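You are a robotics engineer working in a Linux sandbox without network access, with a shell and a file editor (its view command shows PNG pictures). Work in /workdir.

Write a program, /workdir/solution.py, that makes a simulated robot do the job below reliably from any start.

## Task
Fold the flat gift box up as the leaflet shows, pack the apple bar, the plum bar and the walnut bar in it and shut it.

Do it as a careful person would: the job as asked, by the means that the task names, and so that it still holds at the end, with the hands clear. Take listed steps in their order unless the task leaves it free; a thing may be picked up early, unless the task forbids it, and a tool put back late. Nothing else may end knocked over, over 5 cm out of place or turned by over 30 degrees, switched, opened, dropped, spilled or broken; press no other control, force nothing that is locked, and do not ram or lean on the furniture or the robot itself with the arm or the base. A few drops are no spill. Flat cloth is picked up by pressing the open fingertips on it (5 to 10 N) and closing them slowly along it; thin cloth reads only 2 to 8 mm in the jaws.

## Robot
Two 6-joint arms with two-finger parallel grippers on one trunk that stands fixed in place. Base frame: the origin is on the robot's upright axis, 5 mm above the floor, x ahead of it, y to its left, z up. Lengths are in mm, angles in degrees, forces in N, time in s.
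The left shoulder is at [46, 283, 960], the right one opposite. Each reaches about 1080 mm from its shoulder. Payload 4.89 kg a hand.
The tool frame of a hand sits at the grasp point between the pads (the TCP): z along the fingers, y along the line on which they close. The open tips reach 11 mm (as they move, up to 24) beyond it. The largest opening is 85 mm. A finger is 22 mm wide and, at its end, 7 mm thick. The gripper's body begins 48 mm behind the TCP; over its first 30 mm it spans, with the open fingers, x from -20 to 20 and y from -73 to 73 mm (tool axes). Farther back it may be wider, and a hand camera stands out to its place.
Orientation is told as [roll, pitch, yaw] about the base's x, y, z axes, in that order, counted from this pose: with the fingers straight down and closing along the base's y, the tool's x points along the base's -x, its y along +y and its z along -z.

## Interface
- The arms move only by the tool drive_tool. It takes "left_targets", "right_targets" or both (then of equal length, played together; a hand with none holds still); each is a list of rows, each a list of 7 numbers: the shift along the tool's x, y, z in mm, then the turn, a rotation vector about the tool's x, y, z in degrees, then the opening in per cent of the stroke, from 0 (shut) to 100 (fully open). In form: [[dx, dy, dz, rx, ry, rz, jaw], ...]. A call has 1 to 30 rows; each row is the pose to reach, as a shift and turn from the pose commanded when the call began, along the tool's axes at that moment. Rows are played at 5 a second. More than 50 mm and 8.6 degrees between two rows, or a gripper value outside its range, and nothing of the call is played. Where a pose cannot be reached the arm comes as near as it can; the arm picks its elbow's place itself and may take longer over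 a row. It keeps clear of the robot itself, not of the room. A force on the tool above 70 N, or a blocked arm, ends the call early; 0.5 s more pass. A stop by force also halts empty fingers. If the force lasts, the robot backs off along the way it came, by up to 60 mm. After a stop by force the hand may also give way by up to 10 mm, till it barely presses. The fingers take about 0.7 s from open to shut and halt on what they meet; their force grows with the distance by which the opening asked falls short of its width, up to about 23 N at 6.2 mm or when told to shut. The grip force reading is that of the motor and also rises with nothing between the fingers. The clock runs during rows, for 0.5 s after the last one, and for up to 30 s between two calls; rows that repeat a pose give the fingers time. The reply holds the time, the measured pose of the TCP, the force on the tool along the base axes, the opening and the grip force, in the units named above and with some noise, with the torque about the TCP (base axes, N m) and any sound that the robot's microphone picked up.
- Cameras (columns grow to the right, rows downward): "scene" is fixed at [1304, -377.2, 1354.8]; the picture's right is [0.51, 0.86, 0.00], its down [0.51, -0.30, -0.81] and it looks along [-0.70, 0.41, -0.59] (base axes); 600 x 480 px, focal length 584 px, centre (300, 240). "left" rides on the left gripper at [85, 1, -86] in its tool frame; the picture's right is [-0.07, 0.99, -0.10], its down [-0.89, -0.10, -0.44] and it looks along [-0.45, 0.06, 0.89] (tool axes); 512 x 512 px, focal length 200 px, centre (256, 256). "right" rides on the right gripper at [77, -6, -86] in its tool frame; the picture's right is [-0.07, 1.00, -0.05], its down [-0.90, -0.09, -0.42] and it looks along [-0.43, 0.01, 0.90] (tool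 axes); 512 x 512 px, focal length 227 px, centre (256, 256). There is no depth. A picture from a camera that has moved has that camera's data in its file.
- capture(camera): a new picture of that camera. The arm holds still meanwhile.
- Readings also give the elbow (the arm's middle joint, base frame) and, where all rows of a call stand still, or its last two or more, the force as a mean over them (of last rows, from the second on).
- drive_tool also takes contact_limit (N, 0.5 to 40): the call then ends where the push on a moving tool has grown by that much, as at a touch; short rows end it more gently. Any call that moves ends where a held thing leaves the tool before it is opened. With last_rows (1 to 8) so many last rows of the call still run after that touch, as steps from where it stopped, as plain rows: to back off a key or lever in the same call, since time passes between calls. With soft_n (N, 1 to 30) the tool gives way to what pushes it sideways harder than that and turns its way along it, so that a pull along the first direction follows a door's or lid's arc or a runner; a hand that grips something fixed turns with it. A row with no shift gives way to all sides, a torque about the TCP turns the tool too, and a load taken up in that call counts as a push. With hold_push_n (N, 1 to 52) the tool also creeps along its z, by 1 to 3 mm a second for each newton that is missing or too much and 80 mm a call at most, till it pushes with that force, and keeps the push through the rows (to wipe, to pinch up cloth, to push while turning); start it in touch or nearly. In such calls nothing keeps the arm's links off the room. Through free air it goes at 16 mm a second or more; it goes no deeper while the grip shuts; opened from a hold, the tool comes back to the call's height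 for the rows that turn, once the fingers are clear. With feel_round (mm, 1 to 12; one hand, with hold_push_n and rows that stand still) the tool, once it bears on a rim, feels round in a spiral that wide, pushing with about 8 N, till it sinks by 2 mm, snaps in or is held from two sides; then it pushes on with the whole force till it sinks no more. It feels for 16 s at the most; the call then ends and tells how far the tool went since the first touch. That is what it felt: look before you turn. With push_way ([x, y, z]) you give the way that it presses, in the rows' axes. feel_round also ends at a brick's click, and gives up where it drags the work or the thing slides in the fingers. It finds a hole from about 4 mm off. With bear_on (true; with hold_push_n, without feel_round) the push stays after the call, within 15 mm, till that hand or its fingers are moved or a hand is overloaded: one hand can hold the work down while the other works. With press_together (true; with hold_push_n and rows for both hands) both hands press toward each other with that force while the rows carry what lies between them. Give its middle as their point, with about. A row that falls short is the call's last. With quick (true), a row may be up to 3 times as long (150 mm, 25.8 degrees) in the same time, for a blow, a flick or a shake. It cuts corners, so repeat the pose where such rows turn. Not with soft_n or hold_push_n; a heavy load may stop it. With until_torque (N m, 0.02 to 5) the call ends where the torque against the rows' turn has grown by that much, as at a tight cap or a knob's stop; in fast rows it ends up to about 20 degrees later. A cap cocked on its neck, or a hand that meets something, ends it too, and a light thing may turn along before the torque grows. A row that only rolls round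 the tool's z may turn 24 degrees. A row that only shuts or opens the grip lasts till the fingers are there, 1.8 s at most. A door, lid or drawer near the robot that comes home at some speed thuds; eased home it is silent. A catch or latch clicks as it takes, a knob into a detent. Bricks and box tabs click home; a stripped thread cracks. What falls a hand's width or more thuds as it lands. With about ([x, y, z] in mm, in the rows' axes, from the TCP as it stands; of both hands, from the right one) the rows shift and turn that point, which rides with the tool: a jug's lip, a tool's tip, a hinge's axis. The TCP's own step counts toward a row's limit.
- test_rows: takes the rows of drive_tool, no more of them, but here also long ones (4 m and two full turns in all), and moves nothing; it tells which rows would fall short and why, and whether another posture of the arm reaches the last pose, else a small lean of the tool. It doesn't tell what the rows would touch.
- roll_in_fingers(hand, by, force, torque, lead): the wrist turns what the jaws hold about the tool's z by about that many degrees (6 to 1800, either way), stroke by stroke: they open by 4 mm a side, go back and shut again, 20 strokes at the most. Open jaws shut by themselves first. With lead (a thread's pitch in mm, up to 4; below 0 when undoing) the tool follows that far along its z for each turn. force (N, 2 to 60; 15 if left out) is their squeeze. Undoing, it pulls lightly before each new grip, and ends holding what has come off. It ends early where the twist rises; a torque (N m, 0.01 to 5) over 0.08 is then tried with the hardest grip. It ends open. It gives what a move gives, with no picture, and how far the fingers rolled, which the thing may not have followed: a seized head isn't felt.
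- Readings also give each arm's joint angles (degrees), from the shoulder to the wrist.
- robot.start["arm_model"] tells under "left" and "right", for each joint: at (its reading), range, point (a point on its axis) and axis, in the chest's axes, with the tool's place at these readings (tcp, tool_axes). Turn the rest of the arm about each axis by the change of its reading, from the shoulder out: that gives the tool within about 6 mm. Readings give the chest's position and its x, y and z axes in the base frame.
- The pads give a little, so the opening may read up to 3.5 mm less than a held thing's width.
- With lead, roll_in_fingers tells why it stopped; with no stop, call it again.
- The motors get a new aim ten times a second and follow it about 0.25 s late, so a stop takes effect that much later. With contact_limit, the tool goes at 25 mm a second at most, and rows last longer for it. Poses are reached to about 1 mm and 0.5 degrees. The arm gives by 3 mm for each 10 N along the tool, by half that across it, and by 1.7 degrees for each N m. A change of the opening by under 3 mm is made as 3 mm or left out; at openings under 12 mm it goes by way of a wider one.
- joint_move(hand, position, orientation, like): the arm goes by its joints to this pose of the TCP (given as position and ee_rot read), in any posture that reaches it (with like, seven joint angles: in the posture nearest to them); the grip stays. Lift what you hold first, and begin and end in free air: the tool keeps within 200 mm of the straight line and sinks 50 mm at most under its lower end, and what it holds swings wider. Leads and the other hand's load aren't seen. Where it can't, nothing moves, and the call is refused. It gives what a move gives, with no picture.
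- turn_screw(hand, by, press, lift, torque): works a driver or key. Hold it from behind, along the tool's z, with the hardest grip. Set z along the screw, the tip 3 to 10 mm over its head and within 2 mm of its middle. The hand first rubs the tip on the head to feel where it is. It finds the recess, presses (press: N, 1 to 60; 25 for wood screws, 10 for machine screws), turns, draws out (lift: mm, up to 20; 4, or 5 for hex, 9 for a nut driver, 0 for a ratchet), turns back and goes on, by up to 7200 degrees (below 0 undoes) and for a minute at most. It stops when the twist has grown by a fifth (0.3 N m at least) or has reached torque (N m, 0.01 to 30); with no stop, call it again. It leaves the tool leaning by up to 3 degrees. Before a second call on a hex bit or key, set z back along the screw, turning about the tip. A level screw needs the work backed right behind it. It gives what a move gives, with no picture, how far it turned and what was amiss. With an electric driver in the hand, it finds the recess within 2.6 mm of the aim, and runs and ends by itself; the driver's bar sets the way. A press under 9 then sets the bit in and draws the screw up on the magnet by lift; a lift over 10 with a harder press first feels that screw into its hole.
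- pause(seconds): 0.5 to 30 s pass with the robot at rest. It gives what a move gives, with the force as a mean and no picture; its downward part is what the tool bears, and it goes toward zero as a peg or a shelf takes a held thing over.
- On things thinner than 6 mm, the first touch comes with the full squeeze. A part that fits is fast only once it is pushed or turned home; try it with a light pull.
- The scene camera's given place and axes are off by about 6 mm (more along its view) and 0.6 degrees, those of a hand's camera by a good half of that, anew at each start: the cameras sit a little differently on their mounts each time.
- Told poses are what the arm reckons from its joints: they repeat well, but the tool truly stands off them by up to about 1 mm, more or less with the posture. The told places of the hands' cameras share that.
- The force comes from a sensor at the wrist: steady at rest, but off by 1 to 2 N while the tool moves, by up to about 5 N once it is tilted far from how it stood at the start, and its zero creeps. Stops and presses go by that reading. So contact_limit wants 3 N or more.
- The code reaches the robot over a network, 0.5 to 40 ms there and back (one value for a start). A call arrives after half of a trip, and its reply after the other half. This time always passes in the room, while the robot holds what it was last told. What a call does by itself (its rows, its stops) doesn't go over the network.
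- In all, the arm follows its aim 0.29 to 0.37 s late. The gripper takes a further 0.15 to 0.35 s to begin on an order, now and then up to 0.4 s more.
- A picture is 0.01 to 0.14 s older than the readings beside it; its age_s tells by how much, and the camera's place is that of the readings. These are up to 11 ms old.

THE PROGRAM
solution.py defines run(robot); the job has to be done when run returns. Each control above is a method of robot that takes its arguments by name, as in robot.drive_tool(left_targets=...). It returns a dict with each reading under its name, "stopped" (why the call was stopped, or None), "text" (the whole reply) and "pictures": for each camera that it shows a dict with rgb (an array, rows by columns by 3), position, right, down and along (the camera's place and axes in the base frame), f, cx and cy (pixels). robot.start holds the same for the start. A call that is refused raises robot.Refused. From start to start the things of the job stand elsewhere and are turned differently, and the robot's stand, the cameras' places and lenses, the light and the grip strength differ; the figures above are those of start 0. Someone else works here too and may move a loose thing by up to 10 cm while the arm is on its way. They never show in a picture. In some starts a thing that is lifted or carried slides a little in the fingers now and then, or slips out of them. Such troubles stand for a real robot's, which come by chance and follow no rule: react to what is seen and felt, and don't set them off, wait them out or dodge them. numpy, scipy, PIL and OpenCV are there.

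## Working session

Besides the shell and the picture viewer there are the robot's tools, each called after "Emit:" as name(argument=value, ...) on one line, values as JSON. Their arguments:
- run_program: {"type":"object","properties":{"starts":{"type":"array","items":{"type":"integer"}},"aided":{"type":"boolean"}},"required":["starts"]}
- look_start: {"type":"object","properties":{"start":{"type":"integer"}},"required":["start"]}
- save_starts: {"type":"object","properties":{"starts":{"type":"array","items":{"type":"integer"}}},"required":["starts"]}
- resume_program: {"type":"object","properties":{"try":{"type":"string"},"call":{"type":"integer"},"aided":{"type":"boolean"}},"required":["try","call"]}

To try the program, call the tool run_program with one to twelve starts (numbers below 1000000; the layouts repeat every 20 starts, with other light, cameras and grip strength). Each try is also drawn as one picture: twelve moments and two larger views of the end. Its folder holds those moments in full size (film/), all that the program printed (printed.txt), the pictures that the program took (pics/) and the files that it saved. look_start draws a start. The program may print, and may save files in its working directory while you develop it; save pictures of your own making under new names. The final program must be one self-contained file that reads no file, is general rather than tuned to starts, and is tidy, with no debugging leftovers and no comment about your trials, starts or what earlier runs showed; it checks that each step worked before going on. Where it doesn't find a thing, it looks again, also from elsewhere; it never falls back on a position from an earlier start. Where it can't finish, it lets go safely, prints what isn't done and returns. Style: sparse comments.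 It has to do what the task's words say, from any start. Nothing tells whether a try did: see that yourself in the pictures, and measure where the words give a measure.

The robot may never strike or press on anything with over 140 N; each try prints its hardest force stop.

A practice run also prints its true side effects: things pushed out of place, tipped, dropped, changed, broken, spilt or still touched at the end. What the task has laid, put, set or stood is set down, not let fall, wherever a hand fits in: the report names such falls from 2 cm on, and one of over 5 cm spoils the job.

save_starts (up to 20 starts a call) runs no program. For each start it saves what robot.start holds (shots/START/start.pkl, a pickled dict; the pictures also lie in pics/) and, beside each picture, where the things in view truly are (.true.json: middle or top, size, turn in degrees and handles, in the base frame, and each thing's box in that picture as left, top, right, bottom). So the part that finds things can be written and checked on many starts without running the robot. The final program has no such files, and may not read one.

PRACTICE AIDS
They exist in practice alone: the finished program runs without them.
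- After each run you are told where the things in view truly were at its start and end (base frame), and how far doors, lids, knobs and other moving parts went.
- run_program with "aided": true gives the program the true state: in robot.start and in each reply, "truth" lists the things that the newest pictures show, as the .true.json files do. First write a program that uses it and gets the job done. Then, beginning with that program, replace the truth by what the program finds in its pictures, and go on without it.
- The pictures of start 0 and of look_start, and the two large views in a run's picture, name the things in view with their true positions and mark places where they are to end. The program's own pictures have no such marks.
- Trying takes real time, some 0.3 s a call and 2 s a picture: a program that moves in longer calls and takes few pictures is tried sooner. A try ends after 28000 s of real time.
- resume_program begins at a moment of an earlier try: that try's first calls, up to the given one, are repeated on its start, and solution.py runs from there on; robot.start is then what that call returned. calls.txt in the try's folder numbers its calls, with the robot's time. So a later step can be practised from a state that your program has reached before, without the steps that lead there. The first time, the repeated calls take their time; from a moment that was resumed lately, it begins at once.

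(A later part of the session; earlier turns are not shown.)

```bash
cd /workdir; sed -n 1,520p solution.py
```

```text
"""Fold a flat mailer box, pack three bars in it and shut it."""
import re
from collections import namedtuple
from itertools import product

import cv2
import numpy as np
from scipy.optimize import least_squares
from scipy.spatial.transform import Rotation

Pose = namedtuple("Pose", "pos rot gap")
X, Y, UP = np.eye(3)
FULL_GAP = 85.0


class Failed(Exception):
    pass


def vec(*a):
    return np.array(a, float)


def unit(v):
    return np.asarray(v, float) / np.linalg.norm(v)


def sin(deg):
    return np.sin(np.radians(deg))


def cos(deg):
    return np.cos(np.radians(deg))


def turn(axis, deg):
    return Rotation.from_rotvec(unit(axis) * deg, degrees=True).as_matrix()


def wrap(deg, period=360.0):
    return (deg + period / 2) % period - period / 2


def sweep(first, last, step):
    return np.linspace(first, last, int(np.ceil(abs(last - first) / step)) + 1)


def lean(toward, deg):
    """Finger direction of a hand that leans this way from the vertical."""
    return -unit(toward) * sin(deg) - UP * cos(deg)


def tip_reach(gap):
    """How far the fingertips stand beyond the TCP at this opening."""
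    return np.sqrt(57.5 ** 2 - (gap / 2 - 5.6) ** 2) - 33.0


def moved(pose, by):
    return pose._replace(pos=pose.pos + by)


def raised(pose, level):
    return moved(pose, UP * max(0, level - pose.pos[2]))


def between(a, b, t, twist=0.0):
    spin = Rotation.from_matrix(a.rot.T @ b.rot).as_rotvec()
    return Pose(a.pos + t * (b.pos - a.pos), a.rot @ Rotation.from_rotvec(t * spin).as_matrix() @ turn(UP, t * twist),
                a.gap + t * (b.gap - a.gap))


class Frame:
    """A level frame on the table."""

    def __init__(self, origin, yaw):
        self.origin, self.yaw = np.array(origin, float), float(yaw)
        self.axes = turn(UP, yaw)

    def world(self, p):
        return self.origin + np.asarray(p, float) @ self.axes.T

    def local(self, p):
        return (np.asarray(p, float) - self.origin) @ self.axes

    def sub(self, p, yaw=0.0):
        return Frame(self.world(p), self.yaw + yaw)

    def place(self, pose):
        return Pose(self.world(pose.pos), self.axes @ pose.rot, pose.gap)

    def pose(self, point, fingers, camera, gap=0.0, offset=(0, 0, 0)):
        """Tool pose that puts the fingertips' middle (plus a tool-axes offset) at a local point."""
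        z = unit(fingers)
        x = unit(camera - z * (z @ camera))
        rot = self.axes @ np.column_stack([x, np.cross(z, x), z])
        return Pose(self.world(point) - rot @ (vec(*offset) + UP * tip_reach(gap)), rot, gap)


# ---------------------------------------------------------------- the box's pattern
# Box frame: u across the base, v from the front wall toward the lid, w up from the table.

CARD = 3.0
SIDE_U, EAR_V, END_V, WALL = 81.5, 83.2, 86.6, 48.0
INNER_LENGTH = 52.3
LID_V, LID_LENGTH, WING_U, RIM = 134.6, 163.3, 77.0, 40.0
FLAP_V = LID_V + LID_LENGTH
Slab = namedtuple("Slab", "rot shift outline sure")


def pattern():
    """For each panel its parent, the way it points from its crease, and its flat outline."""
    def strip(v0, v1, u0, u1):
        return [(u0, v0), (u1, v1), (-u1, v1), (-u0, v0)]

    panels = {
        "base": (None, Y, strip(-END_V, END_V, SIDE_U, SIDE_U)),
        "front": ("base", -Y, strip(-END_V, -134.5, 83, 83)),
        "top": ("front", -Y, strip(-134.5, -141.4, 79, 79)),
        "inner": ("top", -Y, strip(-141.4, -187, 79, 76)),
        "back": ("base", Y, strip(END_V, LID_V, SIDE_U, SIDE_U)),
        "lid": ("back", Y, strip(LID_V, FLAP_V, WING_U, WING_U)),
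        "flap": ("lid", Y, strip(FLAP_V, FLAP_V + RIM, 72, 61)),
    }
    wing = [(77, 140), (91, 147), (103, 159), (112, 173), (117, 187), (117, 277), (77, 293)]
    for s in (1, -1):
        panels["side", s] = ("base", X * s, [(s * SIDE_U, EAR_V), (s * 129.5, EAR_V),
                                             (s * 129.5, -EAR_V), (s * SIDE_U, -EAR_V)])
        panels["wing", s] = ("lid", X * s, [(s * u, v) for u, v in wing])
        for e, end in ((1, 138), (-1, 142)):
            ear = [(84.5, EAR_V), (128, EAR_V), (128, end - 16), (118, end), (84.5, end)]
            panels["ear", s, e] = (("side", s), Y * e, [(s * u, e * v) for u, v in ear])
    return panels


PANELS = pattern()


def folded(folds):
    """Where each panel lies in the box frame at these crease angles."""
    slabs = {None: Slab(np.eye(3), np.zeros(3), None, True)}
    for name, (parent, outward, outline) in PANELS.items():
        angle, on = folds.get(name, 0), slabs[parent]
        hinge, spin = vec(*outline[0], CARD / 2), turn(np.cross(outward, UP), angle)
        slabs[name] = Slab(on.rot @ spin, on.shift + on.rot @ (hinge - spin @ hinge),
                           cv2.convexHull(np.float32(outline))[:, 0].astype(float), on.sure and angle in (0, 90))
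    del slabs[None]
    return slabs


def on_slab(slab, flat, w=CARD / 2):
    return np.c_[flat, np.full(len(flat), w)] @ slab.rot.T + slab.shift


def within(outline, flat):
    edges, to = np.roll(outline, -1, 0) - outline, flat[..., None, :] - outline
    return (edges[:, 0] * to[..., 1] - edges[:, 1] * to[..., 0] >= -1e-6).all(-1)


def along_outline(outline, step):
    """Points along a polygon's edges, and the edges' directions there."""
    points, ways = [], []
    for a, b in zip(outline, np.roll(outline, -1, 0)):
        count = int(np.linalg.norm(b - a) / step) + 1
        points += [a + (b - a) * (i + 0.5) / count for i in range(count)]
        ways += [unit(b - a)] * count
    return np.array(points), np.array(ways)


def rim_points(slabs, step=10):
    return np.vstack([on_slab(s, along_outline(s.outline, step)[0]) for s in slabs.values()])


def face_points(slab, step=5):
    (u0, v0), (u1, v1) = slab.outline.min(0), slab.outline.max(0)
    flat = np.mgrid[u0 + 3:u1 - 2:step, v0 + 3:v1 - 2:step].reshape(2, -1).T
    return on_slab(slab, flat[within(slab.outline, flat)])


def strikes(slabs, eye, rays):
    """Which rays from the eye (box frame) may meet the card; panels at an unsure angle count as thick."""
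    struck = np.zeros(rays.shape[:-1], bool)
    for slab in slabs.values():
        origin, ways = (eye - slab.shift) @ slab.rot, rays @ slab.rot
        for w in (0, CARD / 2, CARD) if slab.sure else (-8, CARD / 2, CARD + 8):
            far = (w - origin[2]) / (ways[..., 2] + 1e-12)
            struck |= (far > 0) & within(slab.outline, origin[:2] + far[..., None] * ways[..., :2])
    return struck


# ---------------------------------------------------------------- vision

WARM, GREEN, LIGHT = range(3)
BAR_LENGTH, BAR_WIDTH, BAR_HEIGHT = 101.0, 34.5, 17.0
BAR_HUES = {"apple": (32, 95), "plum": (-135, -70), "walnut": (-18, 22)}
Bar = namedtuple("Bar", "frame length width whole")


def is_card(warm, green, *_):
    return (np.abs(warm) < 0.16) & (np.abs(green) < 0.12)


def is_table(warm, green, light, table):
    return (np.abs(warm / table[WARM] - 1.05) < 0.25) & (np.abs(green - table[GREEN]) < 0.1) & (light < table[LIGHT] + 0.25)


def is_paper(warm, green, light, table):
    return (np.abs(warm / table[WARM] - 0.5) < 0.3) & (np.abs(green) < 0.13) & (light > table[LIGHT] / 3)


def is_pale(warm, green, light, table):
    return (warm < table[WARM] / 3) & (light > table[LIGHT] + 0.3)


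class View:
    """A picture as warmth, greenness and lightness, with the camera that took it."""

    def __init__(self, camera, picture, error):
        self.camera = camera
        red, green, blue = np.moveaxis(np.log(cv2.GaussianBlur(np.float32(picture["rgb"]), (0, 0), 0.7) + 8), 2, 0)
        self.tones = np.dstack([red - blue, green - (red + blue) / 2, (red + green + blue) / 3])
        self.focal, self.middle = picture["f"], vec(picture["cx"], picture["cy"])
        self.told = vec(*picture["position"]), np.column_stack([picture[k] for k in ("right", "down", "along")])
        self.correct(error)

    def correct(self, error):
        eye, axes = self.told
        self.eye = eye + axes @ error[:3]
        self.axes = axes @ Rotation.from_rotvec(error[3:], degrees=True).as_matrix()

    def project(self, points):
        p = (points - self.eye) @ self.axes
        return np.where(p[..., 2:] > 20, self.middle + self.focal * p[..., :2] / np.maximum(p[..., 2:], 20), -1e4)

    def rays(self, pixels):
        return (pixels - self.middle) / self.focal @ self.axes[:, :2].T + self.axes[:, 2]

    def sample(self, pixels):
        """Tones at these pixels; NaN outside the picture."""
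        grid = np.float32(pixels - 0.5).reshape(len(pixels), -1, 2)
        tones = cv2.remap(self.tones, grid, None, cv2.INTER_LINEAR, borderValue=(np.nan,) * 3)
        return tones.reshape(*pixels.shape[:-1], 3)

    def at(self, points):
        return self.sample(self.project(points))


class Grid:
    """A level square of cells, rows along x and columns along y."""

    def __init__(self, middle, half, step):
        self.corner, self.step = vec(*middle) - (half, half, 0), step
        self.points = self.corner + np.moveaxis(np.mgrid[0:2 * half + 0.1:step, 0:2 * half + 0.1:step, 0:1], 0, -1)[:, :, 0]

    def cells(self, points):
        return np.clip(np.rint((points - self.corner)[..., :2] / self.step), 0, len(self.points) - 1).astype(np.int32)

    def read(self, image, points):
        cells = self.cells(points)
        return image[cells[..., 0], cells[..., 1]]

    def cover(self, polygons):
        mask = np.zeros(self.points.shape[:2], np.uint8)
        for polygon in polygons:
            cv2.fillConvexPoly(mask, cv2.convexHull(self.cells(polygon)[:, ::-1].copy()), 1)
        return mask > 0

    def depth(self, mask):
        """Distance from the mask's border, positive inside."""
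        inside, outside = (cv2.distanceTransform(np.uint8(m), cv2.DIST_L2, 5) for m in (mask, ~mask))
        return np.clip(inside - outside, -250, 250) * self.step

    def match(self, images, half, stencils, yaws):
        """The frame at which stencils(grid, frame) gather the most of the images, and how much."""
        patch, best = Grid((0, 0, 0), half, self.step), (None, -np.inf)
        for yaw in yaws:
            scores = sum(cv2.filter2D(np.float32(image), -1, np.float32(stencil), borderType=cv2.BORDER_CONSTANT)
                         for image, stencil in zip(images, stencils(patch, Frame((0, 0, 0), yaw))))
            if scores.max() > best[1]:
                best = Frame(self.points.reshape(-1, 3)[scores.argmax()], yaw), scores.max()
        return best


def rectangle(x0, x1, y0, y1, z=0.0):
    return np.array([(x0, y0, z), (x1, y0, z), (x1, y1, z), (x0, y1, z)])


def square(half, step):
    return np.mgrid[-half:half + 1:step, -half:half + 1:step, 0:1].reshape(3, -1).T


def contrast(inside, outside):
    return inside / inside.sum() - outside / outside.sum()


def blend(layers):
    """Mean of the layers where they are known, else zero."""
    layers = np.array(layers, float)
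    return np.nansum(layers, 0) / np.maximum(np.isfinite(layers).sum(0), 1)


def outline_marks(view, box, slabs, reach):
    """Points on the box's silhouette, their outward normals in the picture, and where the picture has the edge."""
    points, ahead = [], []
    for slab in slabs.values():
        flat, ways = along_outline(slab.outline, 7)
        for w in (0, CARD) if slab.sure else ():
            points.append(on_slab(slab, flat, w))
            ahead.append(on_slab(slab, flat + ways, w))
    points, ahead = np.vstack(points), np.vstack(ahead)
    pixels = view.project(box.world(points))
    normals = (view.project(box.world(ahead)) - pixels)[:, ::-1] * (1, -1)
    normals /= np.linalg.norm(normals, axis=1, keepdims=True) + 1e-9
    probes = pixels[:, None] + normals[:, None] * vec(-6, -3, -0.15, 0.15, 3, 6)[:, None]
    card = strikes(slabs, box.local(view.eye), view.rays(probes) @ box.axes)
    sense = card[:, :3].sum(1) - card[:, 3:].sum(1)
    keep = np.abs(sense) == 3
    points, pixels, normals = points[keep], pixels[keep], (normals * sense[:, None] / 3)[keep]
    if not keep.any():
        return points, normals, pixels

    steps = np.arange(-40, 40.1, 0.5)
    tones = view.sample(pixels[:, None] + normals[:, None] * steps[:, None])
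    kernel = np.float32([[0, 0, 1, 1, 1, 1, 0.6] + [0] * 8]) / 4.6
    inner, outer = cv2.filter2D(tones, -1, kernel), cv2.filter2D(tones, -1, kernel[:, ::-1].copy())
    bright = np.nanpercentile(np.r_[inner[:, len(steps) // 2, LIGHT], 0], 80)
    lit = (inner[..., LIGHT] > bright - 0.6) & (outer[..., LIGHT] > bright - 0.7)
    span = np.maximum(reach * view.focal / np.linalg.norm(box.world(points) - view.eye, axis=1), 2.5)[:, None]
    drop = np.where(lit & (np.abs(steps) <= span), (inner - outer)[..., WARM], 0)
    peak = (drop * (1 - 0.25 * np.abs(steps) / span)).argmax(1)
    height = drop[np.arange(len(drop)), peak, None]
    weight = np.maximum(drop - 0.6 * height, 0) * (np.abs(steps - steps[peak, None]) < 3) + 1e-12
    offset = np.where(height[:, 0] > 0.14, weight @ steps / weight.sum(1), np.nan)
    seen = lit[:, len(steps) // 2]
    return points[seen], normals[seen], (pixels + normals * offset[:, None])[seen]


def misses(view, box, marks):
    points, normals, edges = marks
    return ((view.project(box.world(points)) - edges) * normals).sum(1)


class Eyes:
    def __init__(self, robot):
        self.robot = robot
        self.errors = {camera: np.zeros(6) for camera in ("scene", "left", "right")}
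        self.card, self.table = {}, {}

    def view(self, camera, picture=None):
        picture = picture or self.robot.capture(camera=camera)["pictures"][camera]
        return View(camera, picture, self.errors[camera])

    def search(self, views, slabs, near, half, swing):
        """The box's rough place near a frame on the table, from its outline against the cooler table."""
        grid, layers = Grid(near.origin, half, 5), []
        for view in views:
            tones = view.at(grid.points)
            warm = np.where(tones[..., LIGHT] > np.percentile(view.tones[..., LIGHT], 75) - 0.6, tones[..., WARM], np.nan)
            warm -= np.nanpercentile(np.r_[warm.ravel(), 0], 15)
            layers.append(np.interp(warm, [0, 0.35, 0.65, 0.9], [-1, 1, 1, -1]))

        def stencils(patch, frame):
            inside = patch.cover(frame.world(on_slab(s, s.outline)) for s in slabs.values())
            return [contrast(inside, ~inside & (patch.depth(inside) > -22))]

        return grid.match([blend(layers)], 380, stencils, near.yaw + np.arange(-swing, swing, 3))[0]

    def fit(self, views, box, slabs, reaches, height_doubt=0.01, calibrate=False):
        """Lay the box's silhouette on the pictures' edges; if asked, also find how the cameras sit."""
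        cameras = sorted({v.camera for v in views}) if calibrate else []
        doubts = np.concatenate([(30, 30, height_doubt, 10)] + [
            vec(3, 3, 4, 0.35, 0.35, 0.35) * (2 if c == "scene" else 1) for c in cameras])
        state = np.concatenate([np.zeros(4)] + [self.errors[c] for c in cameras])

        def apply(x):
            self.errors.update(zip(cameras, x[4:].reshape(-1, 6).copy()))
            for view in views:
                view.correct(self.errors[view.camera])
            return Frame(box.origin + x[:3], box.yaw + x[3])

        def residuals(x, marks, scale):
            frame = apply(x)
            miss = np.nan_to_num(np.concatenate([misses(v, frame, m) for v, m in zip(views, marks)]))
            return np.r_[np.sign(miss) * np.sqrt(np.log1p((miss / scale) ** 2)), x / doubts]

        for reach in reaches:
            frame = apply(state)
            marks = [outline_marks(v, frame, slabs, reach) for v in views]
            state = least_squares(residuals, state, x_scale=doubts, args=(marks, max(1, reach / 4)), max_nfev=15).x
        return apply(state)

    def agreement(self, views, box, slabs):
        """The share of the silhouette that the pictures bear out, in the direction where it is least."""
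        shares = np.zeros((2, 2))
        for view in views:
            marks = outline_marks(view, box, slabs, 4)
            miss = np.nan_to_num(misses(view, box, marks), nan=99)
            pixels = view.project(box.world(marks[0]))
            for share, way in zip(shares, (X, Y)):
                slope = np.abs(((view.project(box.world(marks[0] + way)) - pixels) * marks[1]).sum(1))
                share += slope @ (np.abs(miss) < 2), slope.sum()
        return (shares[:, 0] / (shares[:, 1] + 2)).min()

    def learn_tones(self, views, box):
        """Note the tones of the flat card and of the table in each camera: colours are judged against them."""
        grid = Grid(box.origin, 400, 5)
        depth = grid.depth(grid.cover(box.world(on_slab(s, s.outline)) for s in folded({}).values()))
        for camera in {v.camera for v in views}:
            card, table = (np.vstack([v.at(grid.points[where]) for v in views if v.camera == camera])
                           for where in (depth > 8, (depth < -10) & (depth > -70)))
            card, table = (tones[np.isfinite(tones[:, WARM])] for tones in (card, table))
            if len(card) > 400:
                card = np.median(card[card[:, WARM] > np.percentile(card[:, WARM], 80) - 0.1], 0)
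                table = table[(table[:, LIGHT] > card[LIGHT] - 0.75) & (table[:, WARM] < card[WARM] - 0.2)]
                if len(table) > 100:
                    table = table[table[:, WARM] < np.percentile(table[:, WARM], 15) + 0.08]
                    self.card[camera], self.table[camera] = card, np.median(table, 0) - card

    def share(self, views, points, test):
        """In what share of the views that see each point its tones, less the card's, pass the test."""
        votes = [np.full(points.shape[:-1], np.nan)]
        for view in views:
            if view.camera in self.card:
                tones = np.moveaxis(view.at(points) - self.card[view.camera], -1, 0)
                votes.append(np.where(tones[LIGHT] > -0.8, test(*tones, self.table[view.camera]), np.nan))
        return blend(votes)

    def bare_table(self, views, box):
        """The corners of what the views show of the table round the box."""
        grid = Grid(box.origin, 700, 5)
        bare = grid.depth(self.share(views, grid.points, is_table) > 0.6) > 8
        _, parts = cv2.connectedComponents(np.uint8(bare), connectivity=4)
        near = parts[grid.cover([box.world(rectangle(-170, 170, -220, 370))]) & bare]
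        points = np.vstack([grid.points[np.isin(parts, np.flatnonzero(np.bincount(near) > 30))], box.origin])
        return points[cv2.convexHull(np.float32(points[:, :2]), returnPoints=False).ravel()]

    def find_leaflet(self, views, box):
        """The middle of the leaflet's foot, y toward its back; None if there is none."""
        grid = Grid(box.origin, 700, 5)
        paper = self.share(views, grid.points, is_paper) - self.share(views, grid.points, is_table)

        def stencils(patch, frame):
            def strip(half, y0, y1):
                return patch.cover([frame.world(rectangle(-half, half, y0, y1))])

            foot = strip(LEAFLET_HALF, 3, 20)
            return [2 * contrast(foot, strip(LEAFLET_HALF, -25, -3))
                    + contrast(foot & ~strip(LEAFLET_HALF - 50, 0, 25), strip(LEAFLET_HALF + 50, 3, 20) & ~foot)]

        def likeness(found):
            frame, score = found
            face = frame.world(np.mgrid[-200:201:8, 0.03:1:0.03].reshape(2, -1).T @ [X, LEAFLET_SLOPE])
            facing = [view for view in views if frame.local(view.eye) @ np.cross(X, LEAFLET_SLOPE) > 0]
            blank, printed = (self.share(facing, face, test).mean() for test in (is_paper, is_card))
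            return score + 3 * min(blank / 0.6, printed / 0.15, 1)

        best = max((grid.match([paper], 270, stencils, range(yaw, yaw + 20, 2)) for yaw in range(0, 360, 20)), key=likeness)
        return best[0] if likeness(best) > 5.5 else None

    def bar_maps(self, views, name, box, slabs, grid):
        """Where the views show a bar's colour, where a label or glare, and where the table or the box."""
        def tinted(warm, green, light, table):
            tint = warm - table[WARM] / 2 + 1j * (green + 0.02)
            return (np.abs(tint) > 0.13) & (np.digitize(np.angle(tint, deg=True), BAR_HUES[name]) == 1)

        def shadow(view, slab):
            rays = box.world(on_slab(slab, slab.outline)) - view.eye
            return view.eye + rays * (grid.corner[2] - view.eye[2]) / rays[:, 2:]

        coloured, pale, ground, seen = maps = np.zeros((4, *grid.points.shape[:2]))
        for view in views:
            on_box = grid.depth(grid.cover(shadow(view, slab) for slab in slabs.values())) > -7
            card = self.share([view], grid.points, lambda warm, green, *_: (warm < 0.2) & (np.abs(green) < 0.12)) * on_box
            coloured += self.share([view], grid.points, tinted) * (1 - card)
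            pale += self.share([view], grid.points, is_pale)
            ground += np.maximum(self.share([view], grid.points, is_table), card)
            seen += self.share([view], grid.points, lambda *_: True)
        return maps[:3] / np.maximum(seen, 1)

    def find_bar(self, views, name, box, slabs, middle, half, allowed):
        """The bar of this name within so many mm of a point on the table, or None."""
        def stencils(patch, frame):
            along, across, _ = np.moveaxis(np.abs(frame.local(patch.points)), -1, 0)
            body, label = (along < BAR_LENGTH / 2 - 2) & (across < BAR_WIDTH / 2 - 2), (along < 20) & (across < 9)
            around = (along < 75) & (across < 42) & ((along > 62) | (across > 28))
            return contrast(body & (along > 28), around) - label / label.sum() / 2, contrast(around, body) / 2

        grid = Grid(middle + UP * BAR_HEIGHT, half, 3)
        coloured, _, ground = self.bar_maps(views, name, box, slabs, grid)
        frame, score = grid.match([coloured * allowed(grid.points), ground], 90, stencils, range(0, 180, 6))
        if score < 0.7:
            return None
        grid = Grid(frame.origin, 80, 1)
        coloured, pale, _ = self.bar_maps(views, name, box, slabs, grid)
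        mask = (coloured + pale > 0.45) & allowed(grid.points) & grid.cover([frame.world(rectangle(-66, 66, -27, 27))])
        count, parts = cv2.connectedComponents(cv2.morphologyEx(np.uint8(mask), cv2.MORPH_OPEN, np.ones((5, 5), np.uint8)))
        mask = np.isin(parts, [i for i in range(1, count) if coloured[parts == i].sum() > 100])
        if not mask.any():
            return None
        centre, sides, yaw = cv2.minAreaRect(np.float32(grid.points[mask][:, :2]))
        if abs(max(sides) - BAR_LENGTH) > 16 or abs(min(sides) - BAR_WIDTH) > 10:
            return Bar(Frame((*frame.origin[:2], middle[2]), frame.yaw), BAR_LENGTH, BAR_WIDTH, False)
        return Bar(Frame((*centre, middle[2]), yaw + 90 * (sides[0] < sides[1])), max(sides), min(sides), True)


# ---------------------------------------------------------------- reach

BASES = {"left": vec(60, 420, 960), "right": vec(60, -420, 960)}
UPPER_ARM, FOREARM, WRIST_SIDE, WRIST_LINK, TOOL_LENGTH = 425.0, 392.0, 134.0, 100.0, 242.0
HAND_BALLS = np.array([(0, 0, 8, 15), (0, 20, -30, 22), (0, -20, -30, 22), (0, 45, -62, 24), (0, -45, -62, 24),
                       (0, 0, -95, 42), (-20, 0, -130, 42), (0, 0, -170, 45), (0, 0, -215, 45), (78, 0, -100, 26)], float)
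LEAFLET_HALF, LEAFLET_SLOPE = 210.0, vec(0, 153, 265)
Posture = namedtuple("Posture", "spare span roll balls radii")


def posture(hand, pos, rot):
    """Reach to spare and in use (mm), wrist roll and covering balls of an arm at any array of tool poses."""
    def dot(a, b):
        return (a * b).sum(-1)

    side, base = (1 if hand == "left" else -1), BASES[hand]
```

View /workdir/runs/071_start875002/film.png

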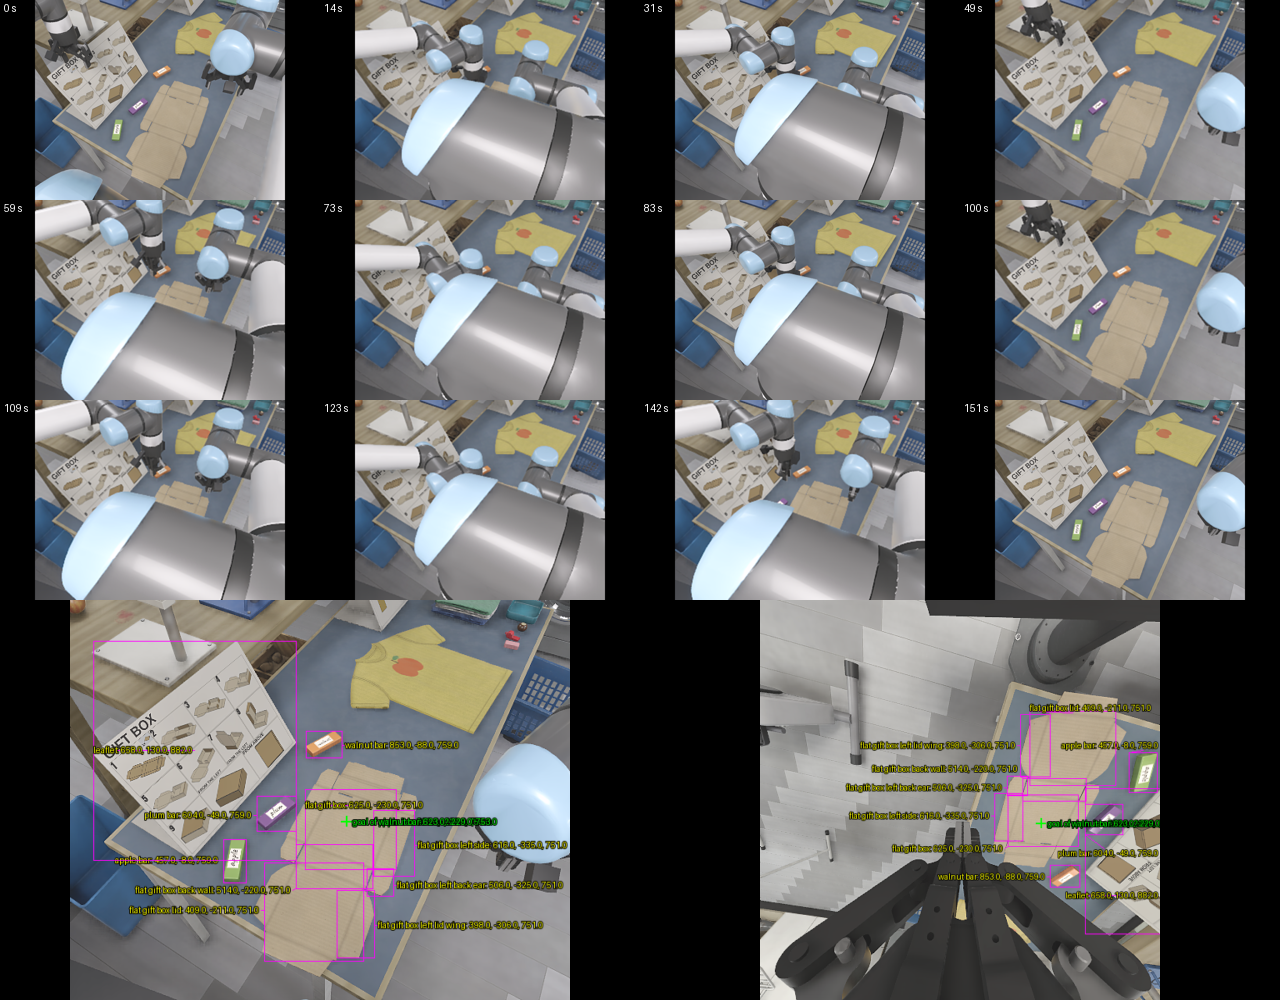

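```bash
cd /workdir; sed -n 520,1000p solution.py
```

```text
    side, base = (1 if hand == "left" else -1), BASES[hand]
    fingers = rot[..., 2]
    centre = pos - TOOL_LENGTH * fingers - base
    radius = np.maximum(np.hypot(centre[..., 0], centre[..., 1]), WRIST_SIDE)
    pan = np.arctan2(centre[..., 1], centre[..., 0]) + side * np.arcsin(WRIST_SIDE / radius)
    ahead = np.stack([np.cos(pan), np.sin(pan), 0 * pan], -1)
    left = np.cross(UP, ahead)
    link = np.cross(fingers, left)
    link /= np.linalg.norm(link, axis=-1, keepdims=True)
    knee = centre - WRIST_LINK * link
    out, up = dot(knee, ahead), knee[..., 2]
    span = np.hypot(out, up)
    rise = np.arctan2(up, out) + np.arccos(np.clip(
        (UPPER_ARM ** 2 + span ** 2 - FOREARM ** 2) / (2 * UPPER_ARM * span), -1, 1))
    elbow = UPPER_ARM * (ahead * np.cos(rise)[..., None] + UP * np.sin(rise)[..., None])
    wrist, inward = knee + side * 127 * left, -side * 138 * left
    links = [(inward, inward + elbow, 70, 9), (inward + elbow, elbow, 74, 4), (elbow, wrist, 64, 10),
             (wrist + side * 20 * left, wrist, 64, 1), (wrist, knee, 57, 4), (knee, centre, 57, 3),
             (centre, centre - 20 * fingers, 57, 2)]
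    balls = [base + a + t * (b - a) for a, b, _, count in links for t in np.linspace(0, 1, count)]
    balls += [pos + rot @ ball[:3] for ball in HAND_BALLS]
    radii = np.r_[[r for _, _, r, count in links for _ in range(count)], HAND_BALLS[:, 3]]
    roll = np.degrees(np.arctan2(dot(rot[..., 1], link), -dot(rot[..., 0], link)))
    trunk = base[0] + np.minimum(knee[..., 0], centre[..., 0]) - np.interp(up, [-120, -100, -88], [210, 180, 130])
    shoulder = out - np.interp(up, [-120, -80, 20, 130], [178, 150, 150, 97])
    spare = np.minimum.reduce([UPPER_ARM + FOREARM - span, shoulder, trunk, 4 * (175 - np.abs(roll))])
    return Posture(spare, span, roll, np.stack(balls, -2), radii)


def leaflet_gap(leaflet, points):
    if leaflet is None:
        return np.full(points.shape[:-1], np.inf)
    p = leaflet.local(points)
    height = np.clip(p @ LEAFLET_SLOPE / (LEAFLET_SLOPE @ LEAFLET_SLOPE), 0, 1)
    nearest = np.clip(p[..., :1], -LEAFLET_HALF, LEAFLET_HALF) * X + height[..., None] * LEAFLET_SLOPE
    return np.linalg.norm(p - nearest, axis=-1)


def arms_gap(one, other):
    """The room between two arms, less a margin round their thick links."""
    radii = one.radii + 25 * (one.radii > 60)
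    return np.min([(np.linalg.norm(one.balls - other.balls[..., [i], :], axis=-1) - radii).min(-1) - radius
                   for i, radius in enumerate(radii)], 0)


def lack(value, wanted):
    return np.maximum(wanted - value, 0) ** 2


def stacked(poses):
    return np.array([p.pos for p in poses]), np.array([p.rot for p in poses])


def bar_gap(bar, points):
    beyond = np.abs(bar.frame.local(points)) - (bar.length / 2, bar.width / 2, BAR_HEIGHT)
    return np.linalg.norm(np.maximum(beyond, 0), axis=-1) + np.minimum(beyond.max(-1), 0)


def finger_points(pose):
    """Points on the outside of the fingertips and knuckles."""
    levels = [(11, 0, 0), (11, 13, 6), (18, 31, 43)]
    points = [(x * half, y * (pose.gap / 2 + out), tip_reach(pose.gap) - up)
              for half, out, up in levels for x in (-1, 0, 1) for y in (-1, 1)]
    return pose.pos + np.array(points) @ pose.rot.T


# ---------------------------------------------------------------- motion

class Arms:
    def __init__(self, robot):
        self.robot, self.reply = robot, robot.start
        self.aim = {h: self.measured(h) for h in ("left", "right")}
        self.heard = ""

    def measured(self, hand):
        rot = Rotation.from_euler("xyz", self.reply[hand + "_ee_rot"], degrees=True).as_matrix()
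        return Pose(vec(*self.reply[hand + "_position"]), rot @ np.diag([-1.0, 1.0, -1.0]),
                    float(np.clip(self.reply[hand + "_finger_gap"], 0, FULL_GAP)))

    def force(self, hand):
        return vec(*self.reply[hand + "_wrist_force"])

    def tip(self, hand):
        now = self.measured(hand)
        return now.pos + now.rot[:, 2] * tip_reach(now.gap)

    def wait(self, seconds):
        self.reply = self.robot.pause(seconds=seconds)
        self.heard += self.reply["text"]

    def rows(self, paths, step):
        rows = {h: [] for h in paths}
        last = {h: self.aim[h] for h in paths}
        for i in range(max(map(len, paths.values()))):
            goal = {h: path[min(i, len(path) - 1)] for h, path in paths.items()}
            count = max(max(np.linalg.norm(goal[h].pos - last[h].pos) / step,
                            np.degrees(Rotation.from_matrix(last[h].rot.T @ goal[h].rot).magnitude()) / 8.3) for h in paths)
            count = max(1, int(np.ceil(count - 1e-6)))
            for h in paths:
                rows[h] += [between(last[h], goal[h], (k + 1) / count) for k in range(count)]
            last = goal
        return rows

    def play(self, chunk, options):
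        targets = {}
        for h, poses in chunk.items():
            start, self.aim[h] = self.aim[h], poses[-1]
            targets[h + "_targets"] = [
                [*map(float, (p.pos - start.pos) @ start.rot),
                 *map(float, Rotation.from_matrix(start.rot.T @ p.rot).as_rotvec(degrees=True)),
                 float(np.clip(100 * p.gap / FULL_GAP, 0, 100))] for p in poses]
        self.reply = self.robot.drive_tool(**targets, **options)
        self.heard += self.reply["text"]
        if self.reply["stopped"] or "short by" in self.reply["text"]:
            for h in self.aim if self.reply["stopped"] else chunk:
                self.aim[h] = self.measured(h)._replace(gap=self.aim[h].gap)
            return False
        return True

    def drive(self, paths, step=40.0, carrying=False, **options):
        """Move the hands through lists of poses. False if the move was cut short."""
        rows, before, shortfalls = self.rows(paths, step), dict(self.aim), 0
        for _ in range(40):
            done, count = 30, max(map(len, rows.values()))
            if not self.play({h: r[:30] for h, r in rows.items()}, options):
                short = re.search(r"\(row (\d+):.*?short by ([\d.]+) mm", self.reply["text"])
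                # Card that springs away from empty fingers stops both arms like a lost load.
                lost = re.search(r"row (\d+).*left the tool", self.reply["text"])
                if lost and not carrying:
                    done, rows = int(lost[1]) - 1, {h: rows.get(h, [before[h]] * count) for h in before}
                elif short and float(short[2]) < 25 and shortfalls < 8 and not self.reply["stopped"]:
                    done, shortfalls = int(short[1]), shortfalls + 1
                else:
                    return False
            if done >= count:
                return True
            rows = self.rows({h: r[done:] for h, r in rows.items()}, 45)
        return False

    def go(self, hand, *poses, step=40.0):
        if not self.drive({hand: list(poses)}, step):
            raise Failed(f"the {hand} hand was held up")

    def shift(self, hand, by, step=40.0):
        self.go(hand, moved(self.aim[hand], by), step=step)

    def grip(self, hand, gap):
        self.go(hand, *[self.aim[hand]._replace(gap=gap)] * 2)

    def press(self, hand, way, force, most, free=None):
        """Creep along `way`, at most so many mm, until pushing with about `force`. Gives the push."""
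        free = self.force(hand) if free is None else free
        gone, push = 0.0, (free - self.force(hand)) @ way
        while push < 0.8 * force and gone < most:
            stride = min(max(0.8, 0.36 * (force - push)), most - gone + 0.01)
            self.shift(hand, way * stride, step=3.0)
            gone += stride
            push = (free - self.force(hand)) @ way
        return push


# ---------------------------------------------------------------- hand poses, in the box frame

BOX = Frame((0, 0, 0), 0)


class Crease:
    """A crease whose panel is worked with the side of the shut fingers; x points out over the flat panel."""

    def __init__(self, foot, yaw, length, camera, tilt=0.0):
        self.frame, self.length, self.camera, self.tilt = Frame(foot, yaw), length, camera, tilt

    def finger(self, out, up, tilt=0.0):
        """The fingertips' edge that faces the crease at (out, up) from its foot."""
        return self.frame.pose((out, 0, up), lean(X, tilt), self.camera, 0.0, self.camera * (-11, -7, 0))

    def beside(self, up=0.0):
        return self.finger(self.length + 4, up)

    def prying(self, angle, slack, force):
        """The aim that keeps up the push on the edge, given how far the arm gave way at the table."""
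        return self.finger((self.length + slack[0]) * cos(angle) - 3 * sin(angle),
                           (self.length - 0.27 * force) * sin(angle) + slack[2] + 2 * cos(angle))

    def scooping(self, angle):
        return self.finger((self.length - 5) * cos(angle), max(2, self.length * sin(angle) - 11))

    def holding(self, angle, lag=11.0):
        """The panel held at this angle, the fingertips `lag` short of its edge."""
        tilt = np.interp(angle, [70, 140], [0, self.tilt])
        edge = self.length * vec(cos(angle), sin(angle)) + CARD / 2 * vec(sin(angle), 1 - cos(angle))
        back = min(tilt, 90 - angle)
        return self.finger(*(edge - lag * vec(sin(back), cos(back))), tilt)


class Hand:
    """s is the sign of u on this hand's side of the box, far the sign of v away from the robot."""

    def __init__(self, name, box):
        self.name, self.far = name, 1 if box.axes[0, 1] > 0 else -1
        self.s = self.far if name == "right" else -self.far
        self.out = X * self.s

    def at(self, u, v, w):
        return BOX.pose((self.s * u, v, w), -UP, self.out)

    def watching(self, v=0.0):
        return self.at(135, v, 95)

    def holding(self, u, v, w, gap=45.0):
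        return BOX.pose((self.s * u, v, w), lean(self.out, 25), self.out, gap, (11, 0, 0))

    def side(self, v=0.0):
        return Crease((self.s * SIDE_U, v, 0), 90 - 90 * self.s, WALL, X, 20)

    def inner(self, u=0.0):
        return Crease((self.s * u, -END_V - WALL, 0), -90, INNER_LENGTH, X * self.far)

    def wing(self, v=0.0):
        return Crease((self.s * WING_U, 230 + v, 0), 90 - 90 * self.s, RIM, X, 10)

    def flap(self, u=0.0):
        return Crease((self.s * (15 + u), FLAP_V, 0), 90, RIM, -X * self.far)

    def at_ear(self, end, angle, w=26.0):
        along, normal = vec(-self.s * sin(angle), end * cos(angle), 0), vec(self.s * cos(angle), end * sin(angle), 0)
        clear = CARD / 2 + 11 * abs(normal[0]) + 9 * abs(normal[1])
        crease = vec(self.s * (SIDE_U + 0.105 * w), end * EAR_V, w)
        return BOX.pose(crease + along * 42 + normal * clear, lean(self.out, 6), self.out)

    def at_front(self, out, up, gap=0.0, tilt=0.0, u=24.0):
        """The outer pad's lower edge at (out, up) from the front crease."""
        return BOX.pose((self.s * u, -END_V - out, up + 1), lean(-Y, tilt) - self.out * 0.2, self.out,
                        gap, (0, self.s * gap / 2, 0))

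    def astride(self, w, gap):
        return BOX.pose((self.s * SIDE_U, 0, w), -UP, -Y * self.far, gap)

    def round_side(self, angle, w, gap):
        """Astride the side wall while the tray is tipped up by this angle about the back wall's crease."""
        hinge, spin = vec(0, END_V, CARD / 2), turn(X, -angle)
        return BOX.pose(hinge + spin @ (vec(self.s * SIDE_U, -5, w) - hinge), spin @ lean(-Y, 37), -Y * self.far, gap)

    def on_rim(self, w):
        return BOX.pose((self.s * 45, -EAR_V, w), lean(self.out * 0.4 - Y, 35), self.out)

    def off_rim(self):
        return [between(moved(self.on_rim(80), self.out * 40), self.at(135, -EAR_V, 85), t) for t in (0, 0.5, 1)]

    def round_flap(self, angle, w, gap, slack=0.0):
        """Astride the standing flap while the lid and back wall are lifted by this angle."""
        hinge, spin = vec(0, END_V, CARD / 2), turn(X, angle)
        return BOX.pose(hinge + spin @ (vec(self.s * 40, FLAP_V + slack, w) - hinge), spin @ -UP, self.out, gap)

    def behind_lid(self, angle):
        return Crease((self.s * 55, END_V, 0), 90, WALL + LID_LENGTH, -X * self.far).holding(angle, 20)

    def behind_back(self, out, up):
        return Crease((self.s * 25, END_V + CARD / 2, 0), 90, WALL, -X * self.far).finger(out, up)

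    def over_wing(self, ajar, u, spread=1.0):
        """One finger on the lid that stands so far ajar, the other beside its wing, u from the middle."""
        gap, skew = 50 * spread, 27 * spread
        along, normal = vec(0, -cos(ajar), sin(ajar)), vec(0, sin(ajar), cos(ajar))
        across = self.out * cos(skew) - normal * sin(skew)
        corner = vec(self.s * u, END_V, CARD / 2 + WALL) + along * 132 + normal * (CARD / 2 - gap * sin(skew))
        way = self.s * self.far
        return BOX.pose(corner, across * across[2] - UP, np.cross(across, UP) * way, gap, (11 * self.far, -way * gap / 2, 0))

    def over_flap(self, ajar, beyond):
        """One finger on the lid, the other before its flap, so far beyond the flap's crease."""
        gap, skew = 52, 25
        along, normal = vec(0, -cos(ajar), sin(ajar)), vec(0, sin(ajar), cos(ajar))
        corner = (vec(self.s * 30, END_V, CARD / 2 + WALL) + along * (LID_LENGTH + beyond)
                  + normal * (CARD / 2 - gap * sin(skew)))
        return BOX.pose(corner, lean(-Y, skew - ajar) - self.out * 0.15, self.out, gap, (11, self.s * gap / 2, 0))


def tray_pairs(lead, aid):
    """The far-flung poses of the work on the tray, as the two hands take them together."""
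    def alone(hand):
        return [hand.side().beside(), *[hand.at_ear(end, angle) for end in (1, -1) for angle in (-42, 20)]]

    front = [lead.inner().beside(), lead.inner().beside(70), lead.at_front(124, 4), lead.at_front(75, 88, 50, 28),
             lead.at_front(85, 80, 70, 42), lead.at_front(45, 32, 70, 42)]
    return ([(pose, aid.holding(25, 0, 0)) for pose in alone(lead)] + [(lead.holding(25, 0, 0), pose) for pose in alone(aid)]
            + [(pose, aid.holding(35, 36, 0)) for pose in front] + [(lead.at_front(1, 19), aid.holding(58, -EAR_V, WALL))])


def lid_pairs(lead, aid):
    pinned = [lead.round_side(0, 80, 0), *[lead.round_side(angle, 28, 0) for angle in (0, 25, 90)],
              lead.wing().beside(), lead.flap().beside()]
    return [*[(lead.holding(25, 200, 0), pose) for pose in (aid.wing().beside(), aid.wing().holding(140))],
            *[(pose, aid.holding(25, 200, 0)) for pose in pinned], (lead.watching(), aid.watching())]


def shutting_pairs(lead, aid):
    rear = [lead.round_flap(55, 18, 0), *map(lead.behind_lid, (8, 35, 60, 90))]
    return [(lead.flap().beside(75), aid.on_rim(80)), *[(pose, aid.on_rim(WALL)) for pose in rear],
            *[(lead.over_wing(58, 105), pose) for pose in aid.off_rim()], (lead.watching(), aid.watching()),
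            (lead.over_wing(58, 105), aid.over_wing(68, 150)), (lead.over_wing(18, 86), aid.over_wing(18, 86)),
            (lead.over_wing(18, 86), aid.over_flap(18, 25)), (lead.behind_back(0, 30), aid.over_flap(18, -6)),
            (lead.behind_back(0, 30), aid.over_flap(0, 25))]


# ---------------------------------------------------------------- the workplace

TABLE_GUESS = Frame((560, -80, 740), 0)
DOWNWARD = np.diag([-1.0, 1.0, -1.0])
LOOKOUTS = [((620, 120), (600, -240)), ((760, 200), (760, -120)), ((450, 60), (450, -300))]
PARKS = {"left": (430, 400), "right": (430, -480)}
HIGH = 1090.0


def apart(one, other):
    return np.linalg.norm(one.origin - other.origin) + 2 * abs(wrap(one.yaw - other.yaw))


class Bench:
    """Knows where things are, and takes the hands there."""

    def __init__(self, robot):
        self.arms, self.eyes = Arms(robot), Eyes(robot)
        self.views = [self.eyes.view(*item) for item in robot.start["pictures"].items()]
        self.box, self.folds, self.bars, self.table_corners = TABLE_GUESS, {}, {}, []
        self.leaflet = self.table = self.hands = None

    def other(self, hand):
        return self.hands[hand is self.hands[0]]

    def strain(self, name, pos, rot, room=30):
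        """How near poses come to the end of the reach or to the leaflet; 0 is comfortable."""
        arm = posture(name, pos, rot)
        gaps = (leaflet_gap(self.leaflet, arm.balls) - arm.radii).min(-1)
        # A tightly folded arm is not to bear on the table.
        bearing = pos[..., 2] < self.box.origin[2] + 25
        return (lack(arm.spare, 35) + 40 * lack(arm.spare, 14) + 3 * bearing * lack(arm.span, 250)
                + lack(gaps, room) + 20 * lack(gaps, room / 2)).sum(-1)

    def crowding(self, poses, but=None):
        """How near the fingers come to the bars on the table."""
        points = np.vstack([finger_points(p) for p in poses])
        return sum(20 * lack(bar_gap(bar, points).min(), 6) for name, bar in self.bars.items() if name != but)

    def route(self, name, goal, over):
        """A way to a pose with the fingertips at least so high, clear of the leaflet and the wrist's stop."""
        idle = next(posture(h, *aim[:2]) for h, aim in self.arms.aim.items() if h != name)
        routes, lowest = [], self.box.origin[2] + over + tip_reach(0)
        ends = [raised(pose, lowest) for pose in (self.arms.aim[name], goal)]
        times = np.linspace(0, 1, 25)
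        ramp = np.interp(times, [0, 1 / 6, 5 / 6, 1], [0, 1, 1, 0])
        for rise, profile, twist in product(sweep(0, HIGH + 50 - lowest, 65), (ramp, np.ones(25)), (0, 360, -360)):
            path = [raised(between(*ends, t, twist), lowest + rise * share) for t, share in zip(times, profile)]
            arm = posture(name, *stacked(path))
            cost = (self.strain(name, *stacked(path), 55) + lack(arms_gap(arm, idle), 15).sum() + 5 * rise
                    + 2 * abs(twist) + 1e7 * (np.abs(np.diff(arm.roll)).max() > 180))
            routes.append((cost, [ends[0], *(path[::4] if rise or twist else ends), goal]))
        return min(routes, key=lambda r: r[0])[1]

    def fly(self, name, goal, over=80):
        self.arms.go(name, *self.route(name, goal, over))

    def travel(self, hand, goal, over=80):
        self.fly(hand.name, self.box.place(goal), over)

    def go(self, hand, *poses, step=40.0):
        self.arms.go(hand.name, *map(self.box.place, poses), step=step)

    def attempt(self, hand, *poses, step=40.0):
        return self.arms.drive({hand.name: [self.box.place(p) for p in poses]}, step)

    def go_both(self, poses_of, step=20.0):
        if not self.arms.drive({h.name: [self.box.place(p) for p in poses_of(h)] for h in self.hands}, step):
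            raise Failed("the hands were held up")

    def park(self, name):
        goal = Pose(vec(*PARKS[name], HIGH), DOWNWARD, 0.0)
        if np.linalg.norm(self.arms.aim[name].pos - goal.pos) > 20:
            self.fly(name, goal, 90)

    def look(self, *cameras):
        self.views = [self.eyes.view(c) for c in cameras or ("left", "right", "scene")]
        return self.views

    def look_around(self):
        """Yields the newest pictures, and then new ones from other places."""
        yield self.views
        for spots in LOOKOUTS:
            for name in PARKS:
                self.park(name)
            for name, spot in zip(PARKS, spots):
                self.fly(name, Pose(vec(*spot, HIGH), DOWNWARD, FULL_GAP))
            yield self.look()

    def map_table(self):
        """Add the newest pictures to self.table, which tells how far points lie inside the table's edge."""
        self.table_corners += list(self.eyes.bare_table(self.views, self.box))
        grid = Grid(self.box.origin, 700, 5)
        inside = grid.depth(grid.cover([np.array(self.table_corners)])) + 20
        self.table = lambda points: grid.read(inside, points)

    def find_blank(self):
        flat = folded({})
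        for views, half in ((views, half) for views in self.look_around() for half in (460, 680)):
            box = self.eyes.search(views, flat, TABLE_GUESS, half, 180)
            box = self.eyes.fit(views, box, flat, (25, 12, 5), height_doubt=10, calibrate=True)
            if self.eyes.agreement(views, box, flat) > 0.55:
                self.eyes.learn_tones(views, box)
                self.box, self.hands = box, [Hand(name, box) for name in PARKS]
                self.leaflet = self.eyes.find_leaflet(views, box)
                self.map_table()
                if self.leaflet:
                    return
        if not self.hands:
            raise Failed("the flat box is not to be seen")

    def survey(self):
        """Find the blank, the table's height and how the cameras sit."""
        flat, eyes = folded({}), self.eyes
        for _ in range(3):
            self.find_blank()
            sets = []
            for u, v, w, swing in ((115, 20, 200, 70), (105, 0, 110, 0), (85, -50, 55, 25)):
                for hand in sorted(self.hands, key=lambda h: h.s * self.box.local(self.arms.aim[h.name].pos)[0]):
                    camera = hand.out * cos(swing) - Y * hand.far * sin(swing)
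                    self.travel(hand, BOX.pose((hand.s * u, hand.far * v, w), -UP, camera), 0)
                sets.append(self.look("left", "right"))
            height = self.feel_table()
            sets.append(self.look())
            views = sum(sets, [])
            box = eyes.fit(views, Frame((*self.box.origin[:2], height), self.box.yaw), flat, (12, 6, 3), calibrate=True)
            if min(eyes.agreement(pictures, box, flat) for pictures in sets) > 0.55:
                self.box = box
                eyes.learn_tones(views, box)
                for name in BAR_HUES:
                    self.spot_bar(name, views)
                return
        raise Failed("the flat box could not be measured")

    def feel_table(self):
        hand = min(self.hands, key=lambda h: self.strain(h.name, *stacked([self.box.place(h.at(50, 0, 0))])))
        self.travel(self.other(hand), self.other(hand).watching())
        self.travel(hand, hand.at(50, 0, CARD + 12), 40)
        if self.arms.press(hand.name, -UP, 8, 30) < 4:
            raise Failed("the table is not where it was seen")
        height = self.arms.tip(hand.name)[2] - CARD
        self.travel(hand, hand.watching())
        return height

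    def seek(self, views):
        slabs, eyes = folded(self.folds), self.eyes
        starts = self.box, eyes.search(views, slabs, self.box, 450, 42)
        found = [eyes.fit(views, start, slabs, (25, 12, 5, 3)) for start in starts]
        shares = [eyes.agreement(views, box, slabs) - 0.2 * (apart(box, self.box) > 18) for box in found]
        return found[np.argmax(shares)] if max(shares) > 0.27 else None

    def seek_around(self):
        stands = dict(self.arms.aim)
        for box in filter(None, map(self.seek, self.look_around())):
            for name in PARKS:
                self.park(name)
            for name, pose in stands.items():
                self.fly(name, pose)
            return box
        raise Failed("the box is lost from sight")

    def track(self, *cameras, held=False):
        """Measure the box anew; gives how far it has moved."""
        slabs, before = folded(self.folds), self.box
        box = self.eyes.fit(self.look(*cameras), before, slabs, (9, 4))
        if self.eyes.agreement(self.views, box, slabs) < 0.5:
            box = self.seek(self.look()) or (before if held else self.seek_around())
        self.box = box
        return apart(box, before)

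    def shows(self, panel, otherwise):
        """Whether the newest pictures show a panel, against the table, where it would be with other crease angles."""
        slabs, seen, card = folded(self.folds), 8, 0
        points = face_points(folded({**self.folds, **otherwise})[panel])
        for view in self.views:
            eye = self.box.local(view.eye)
```

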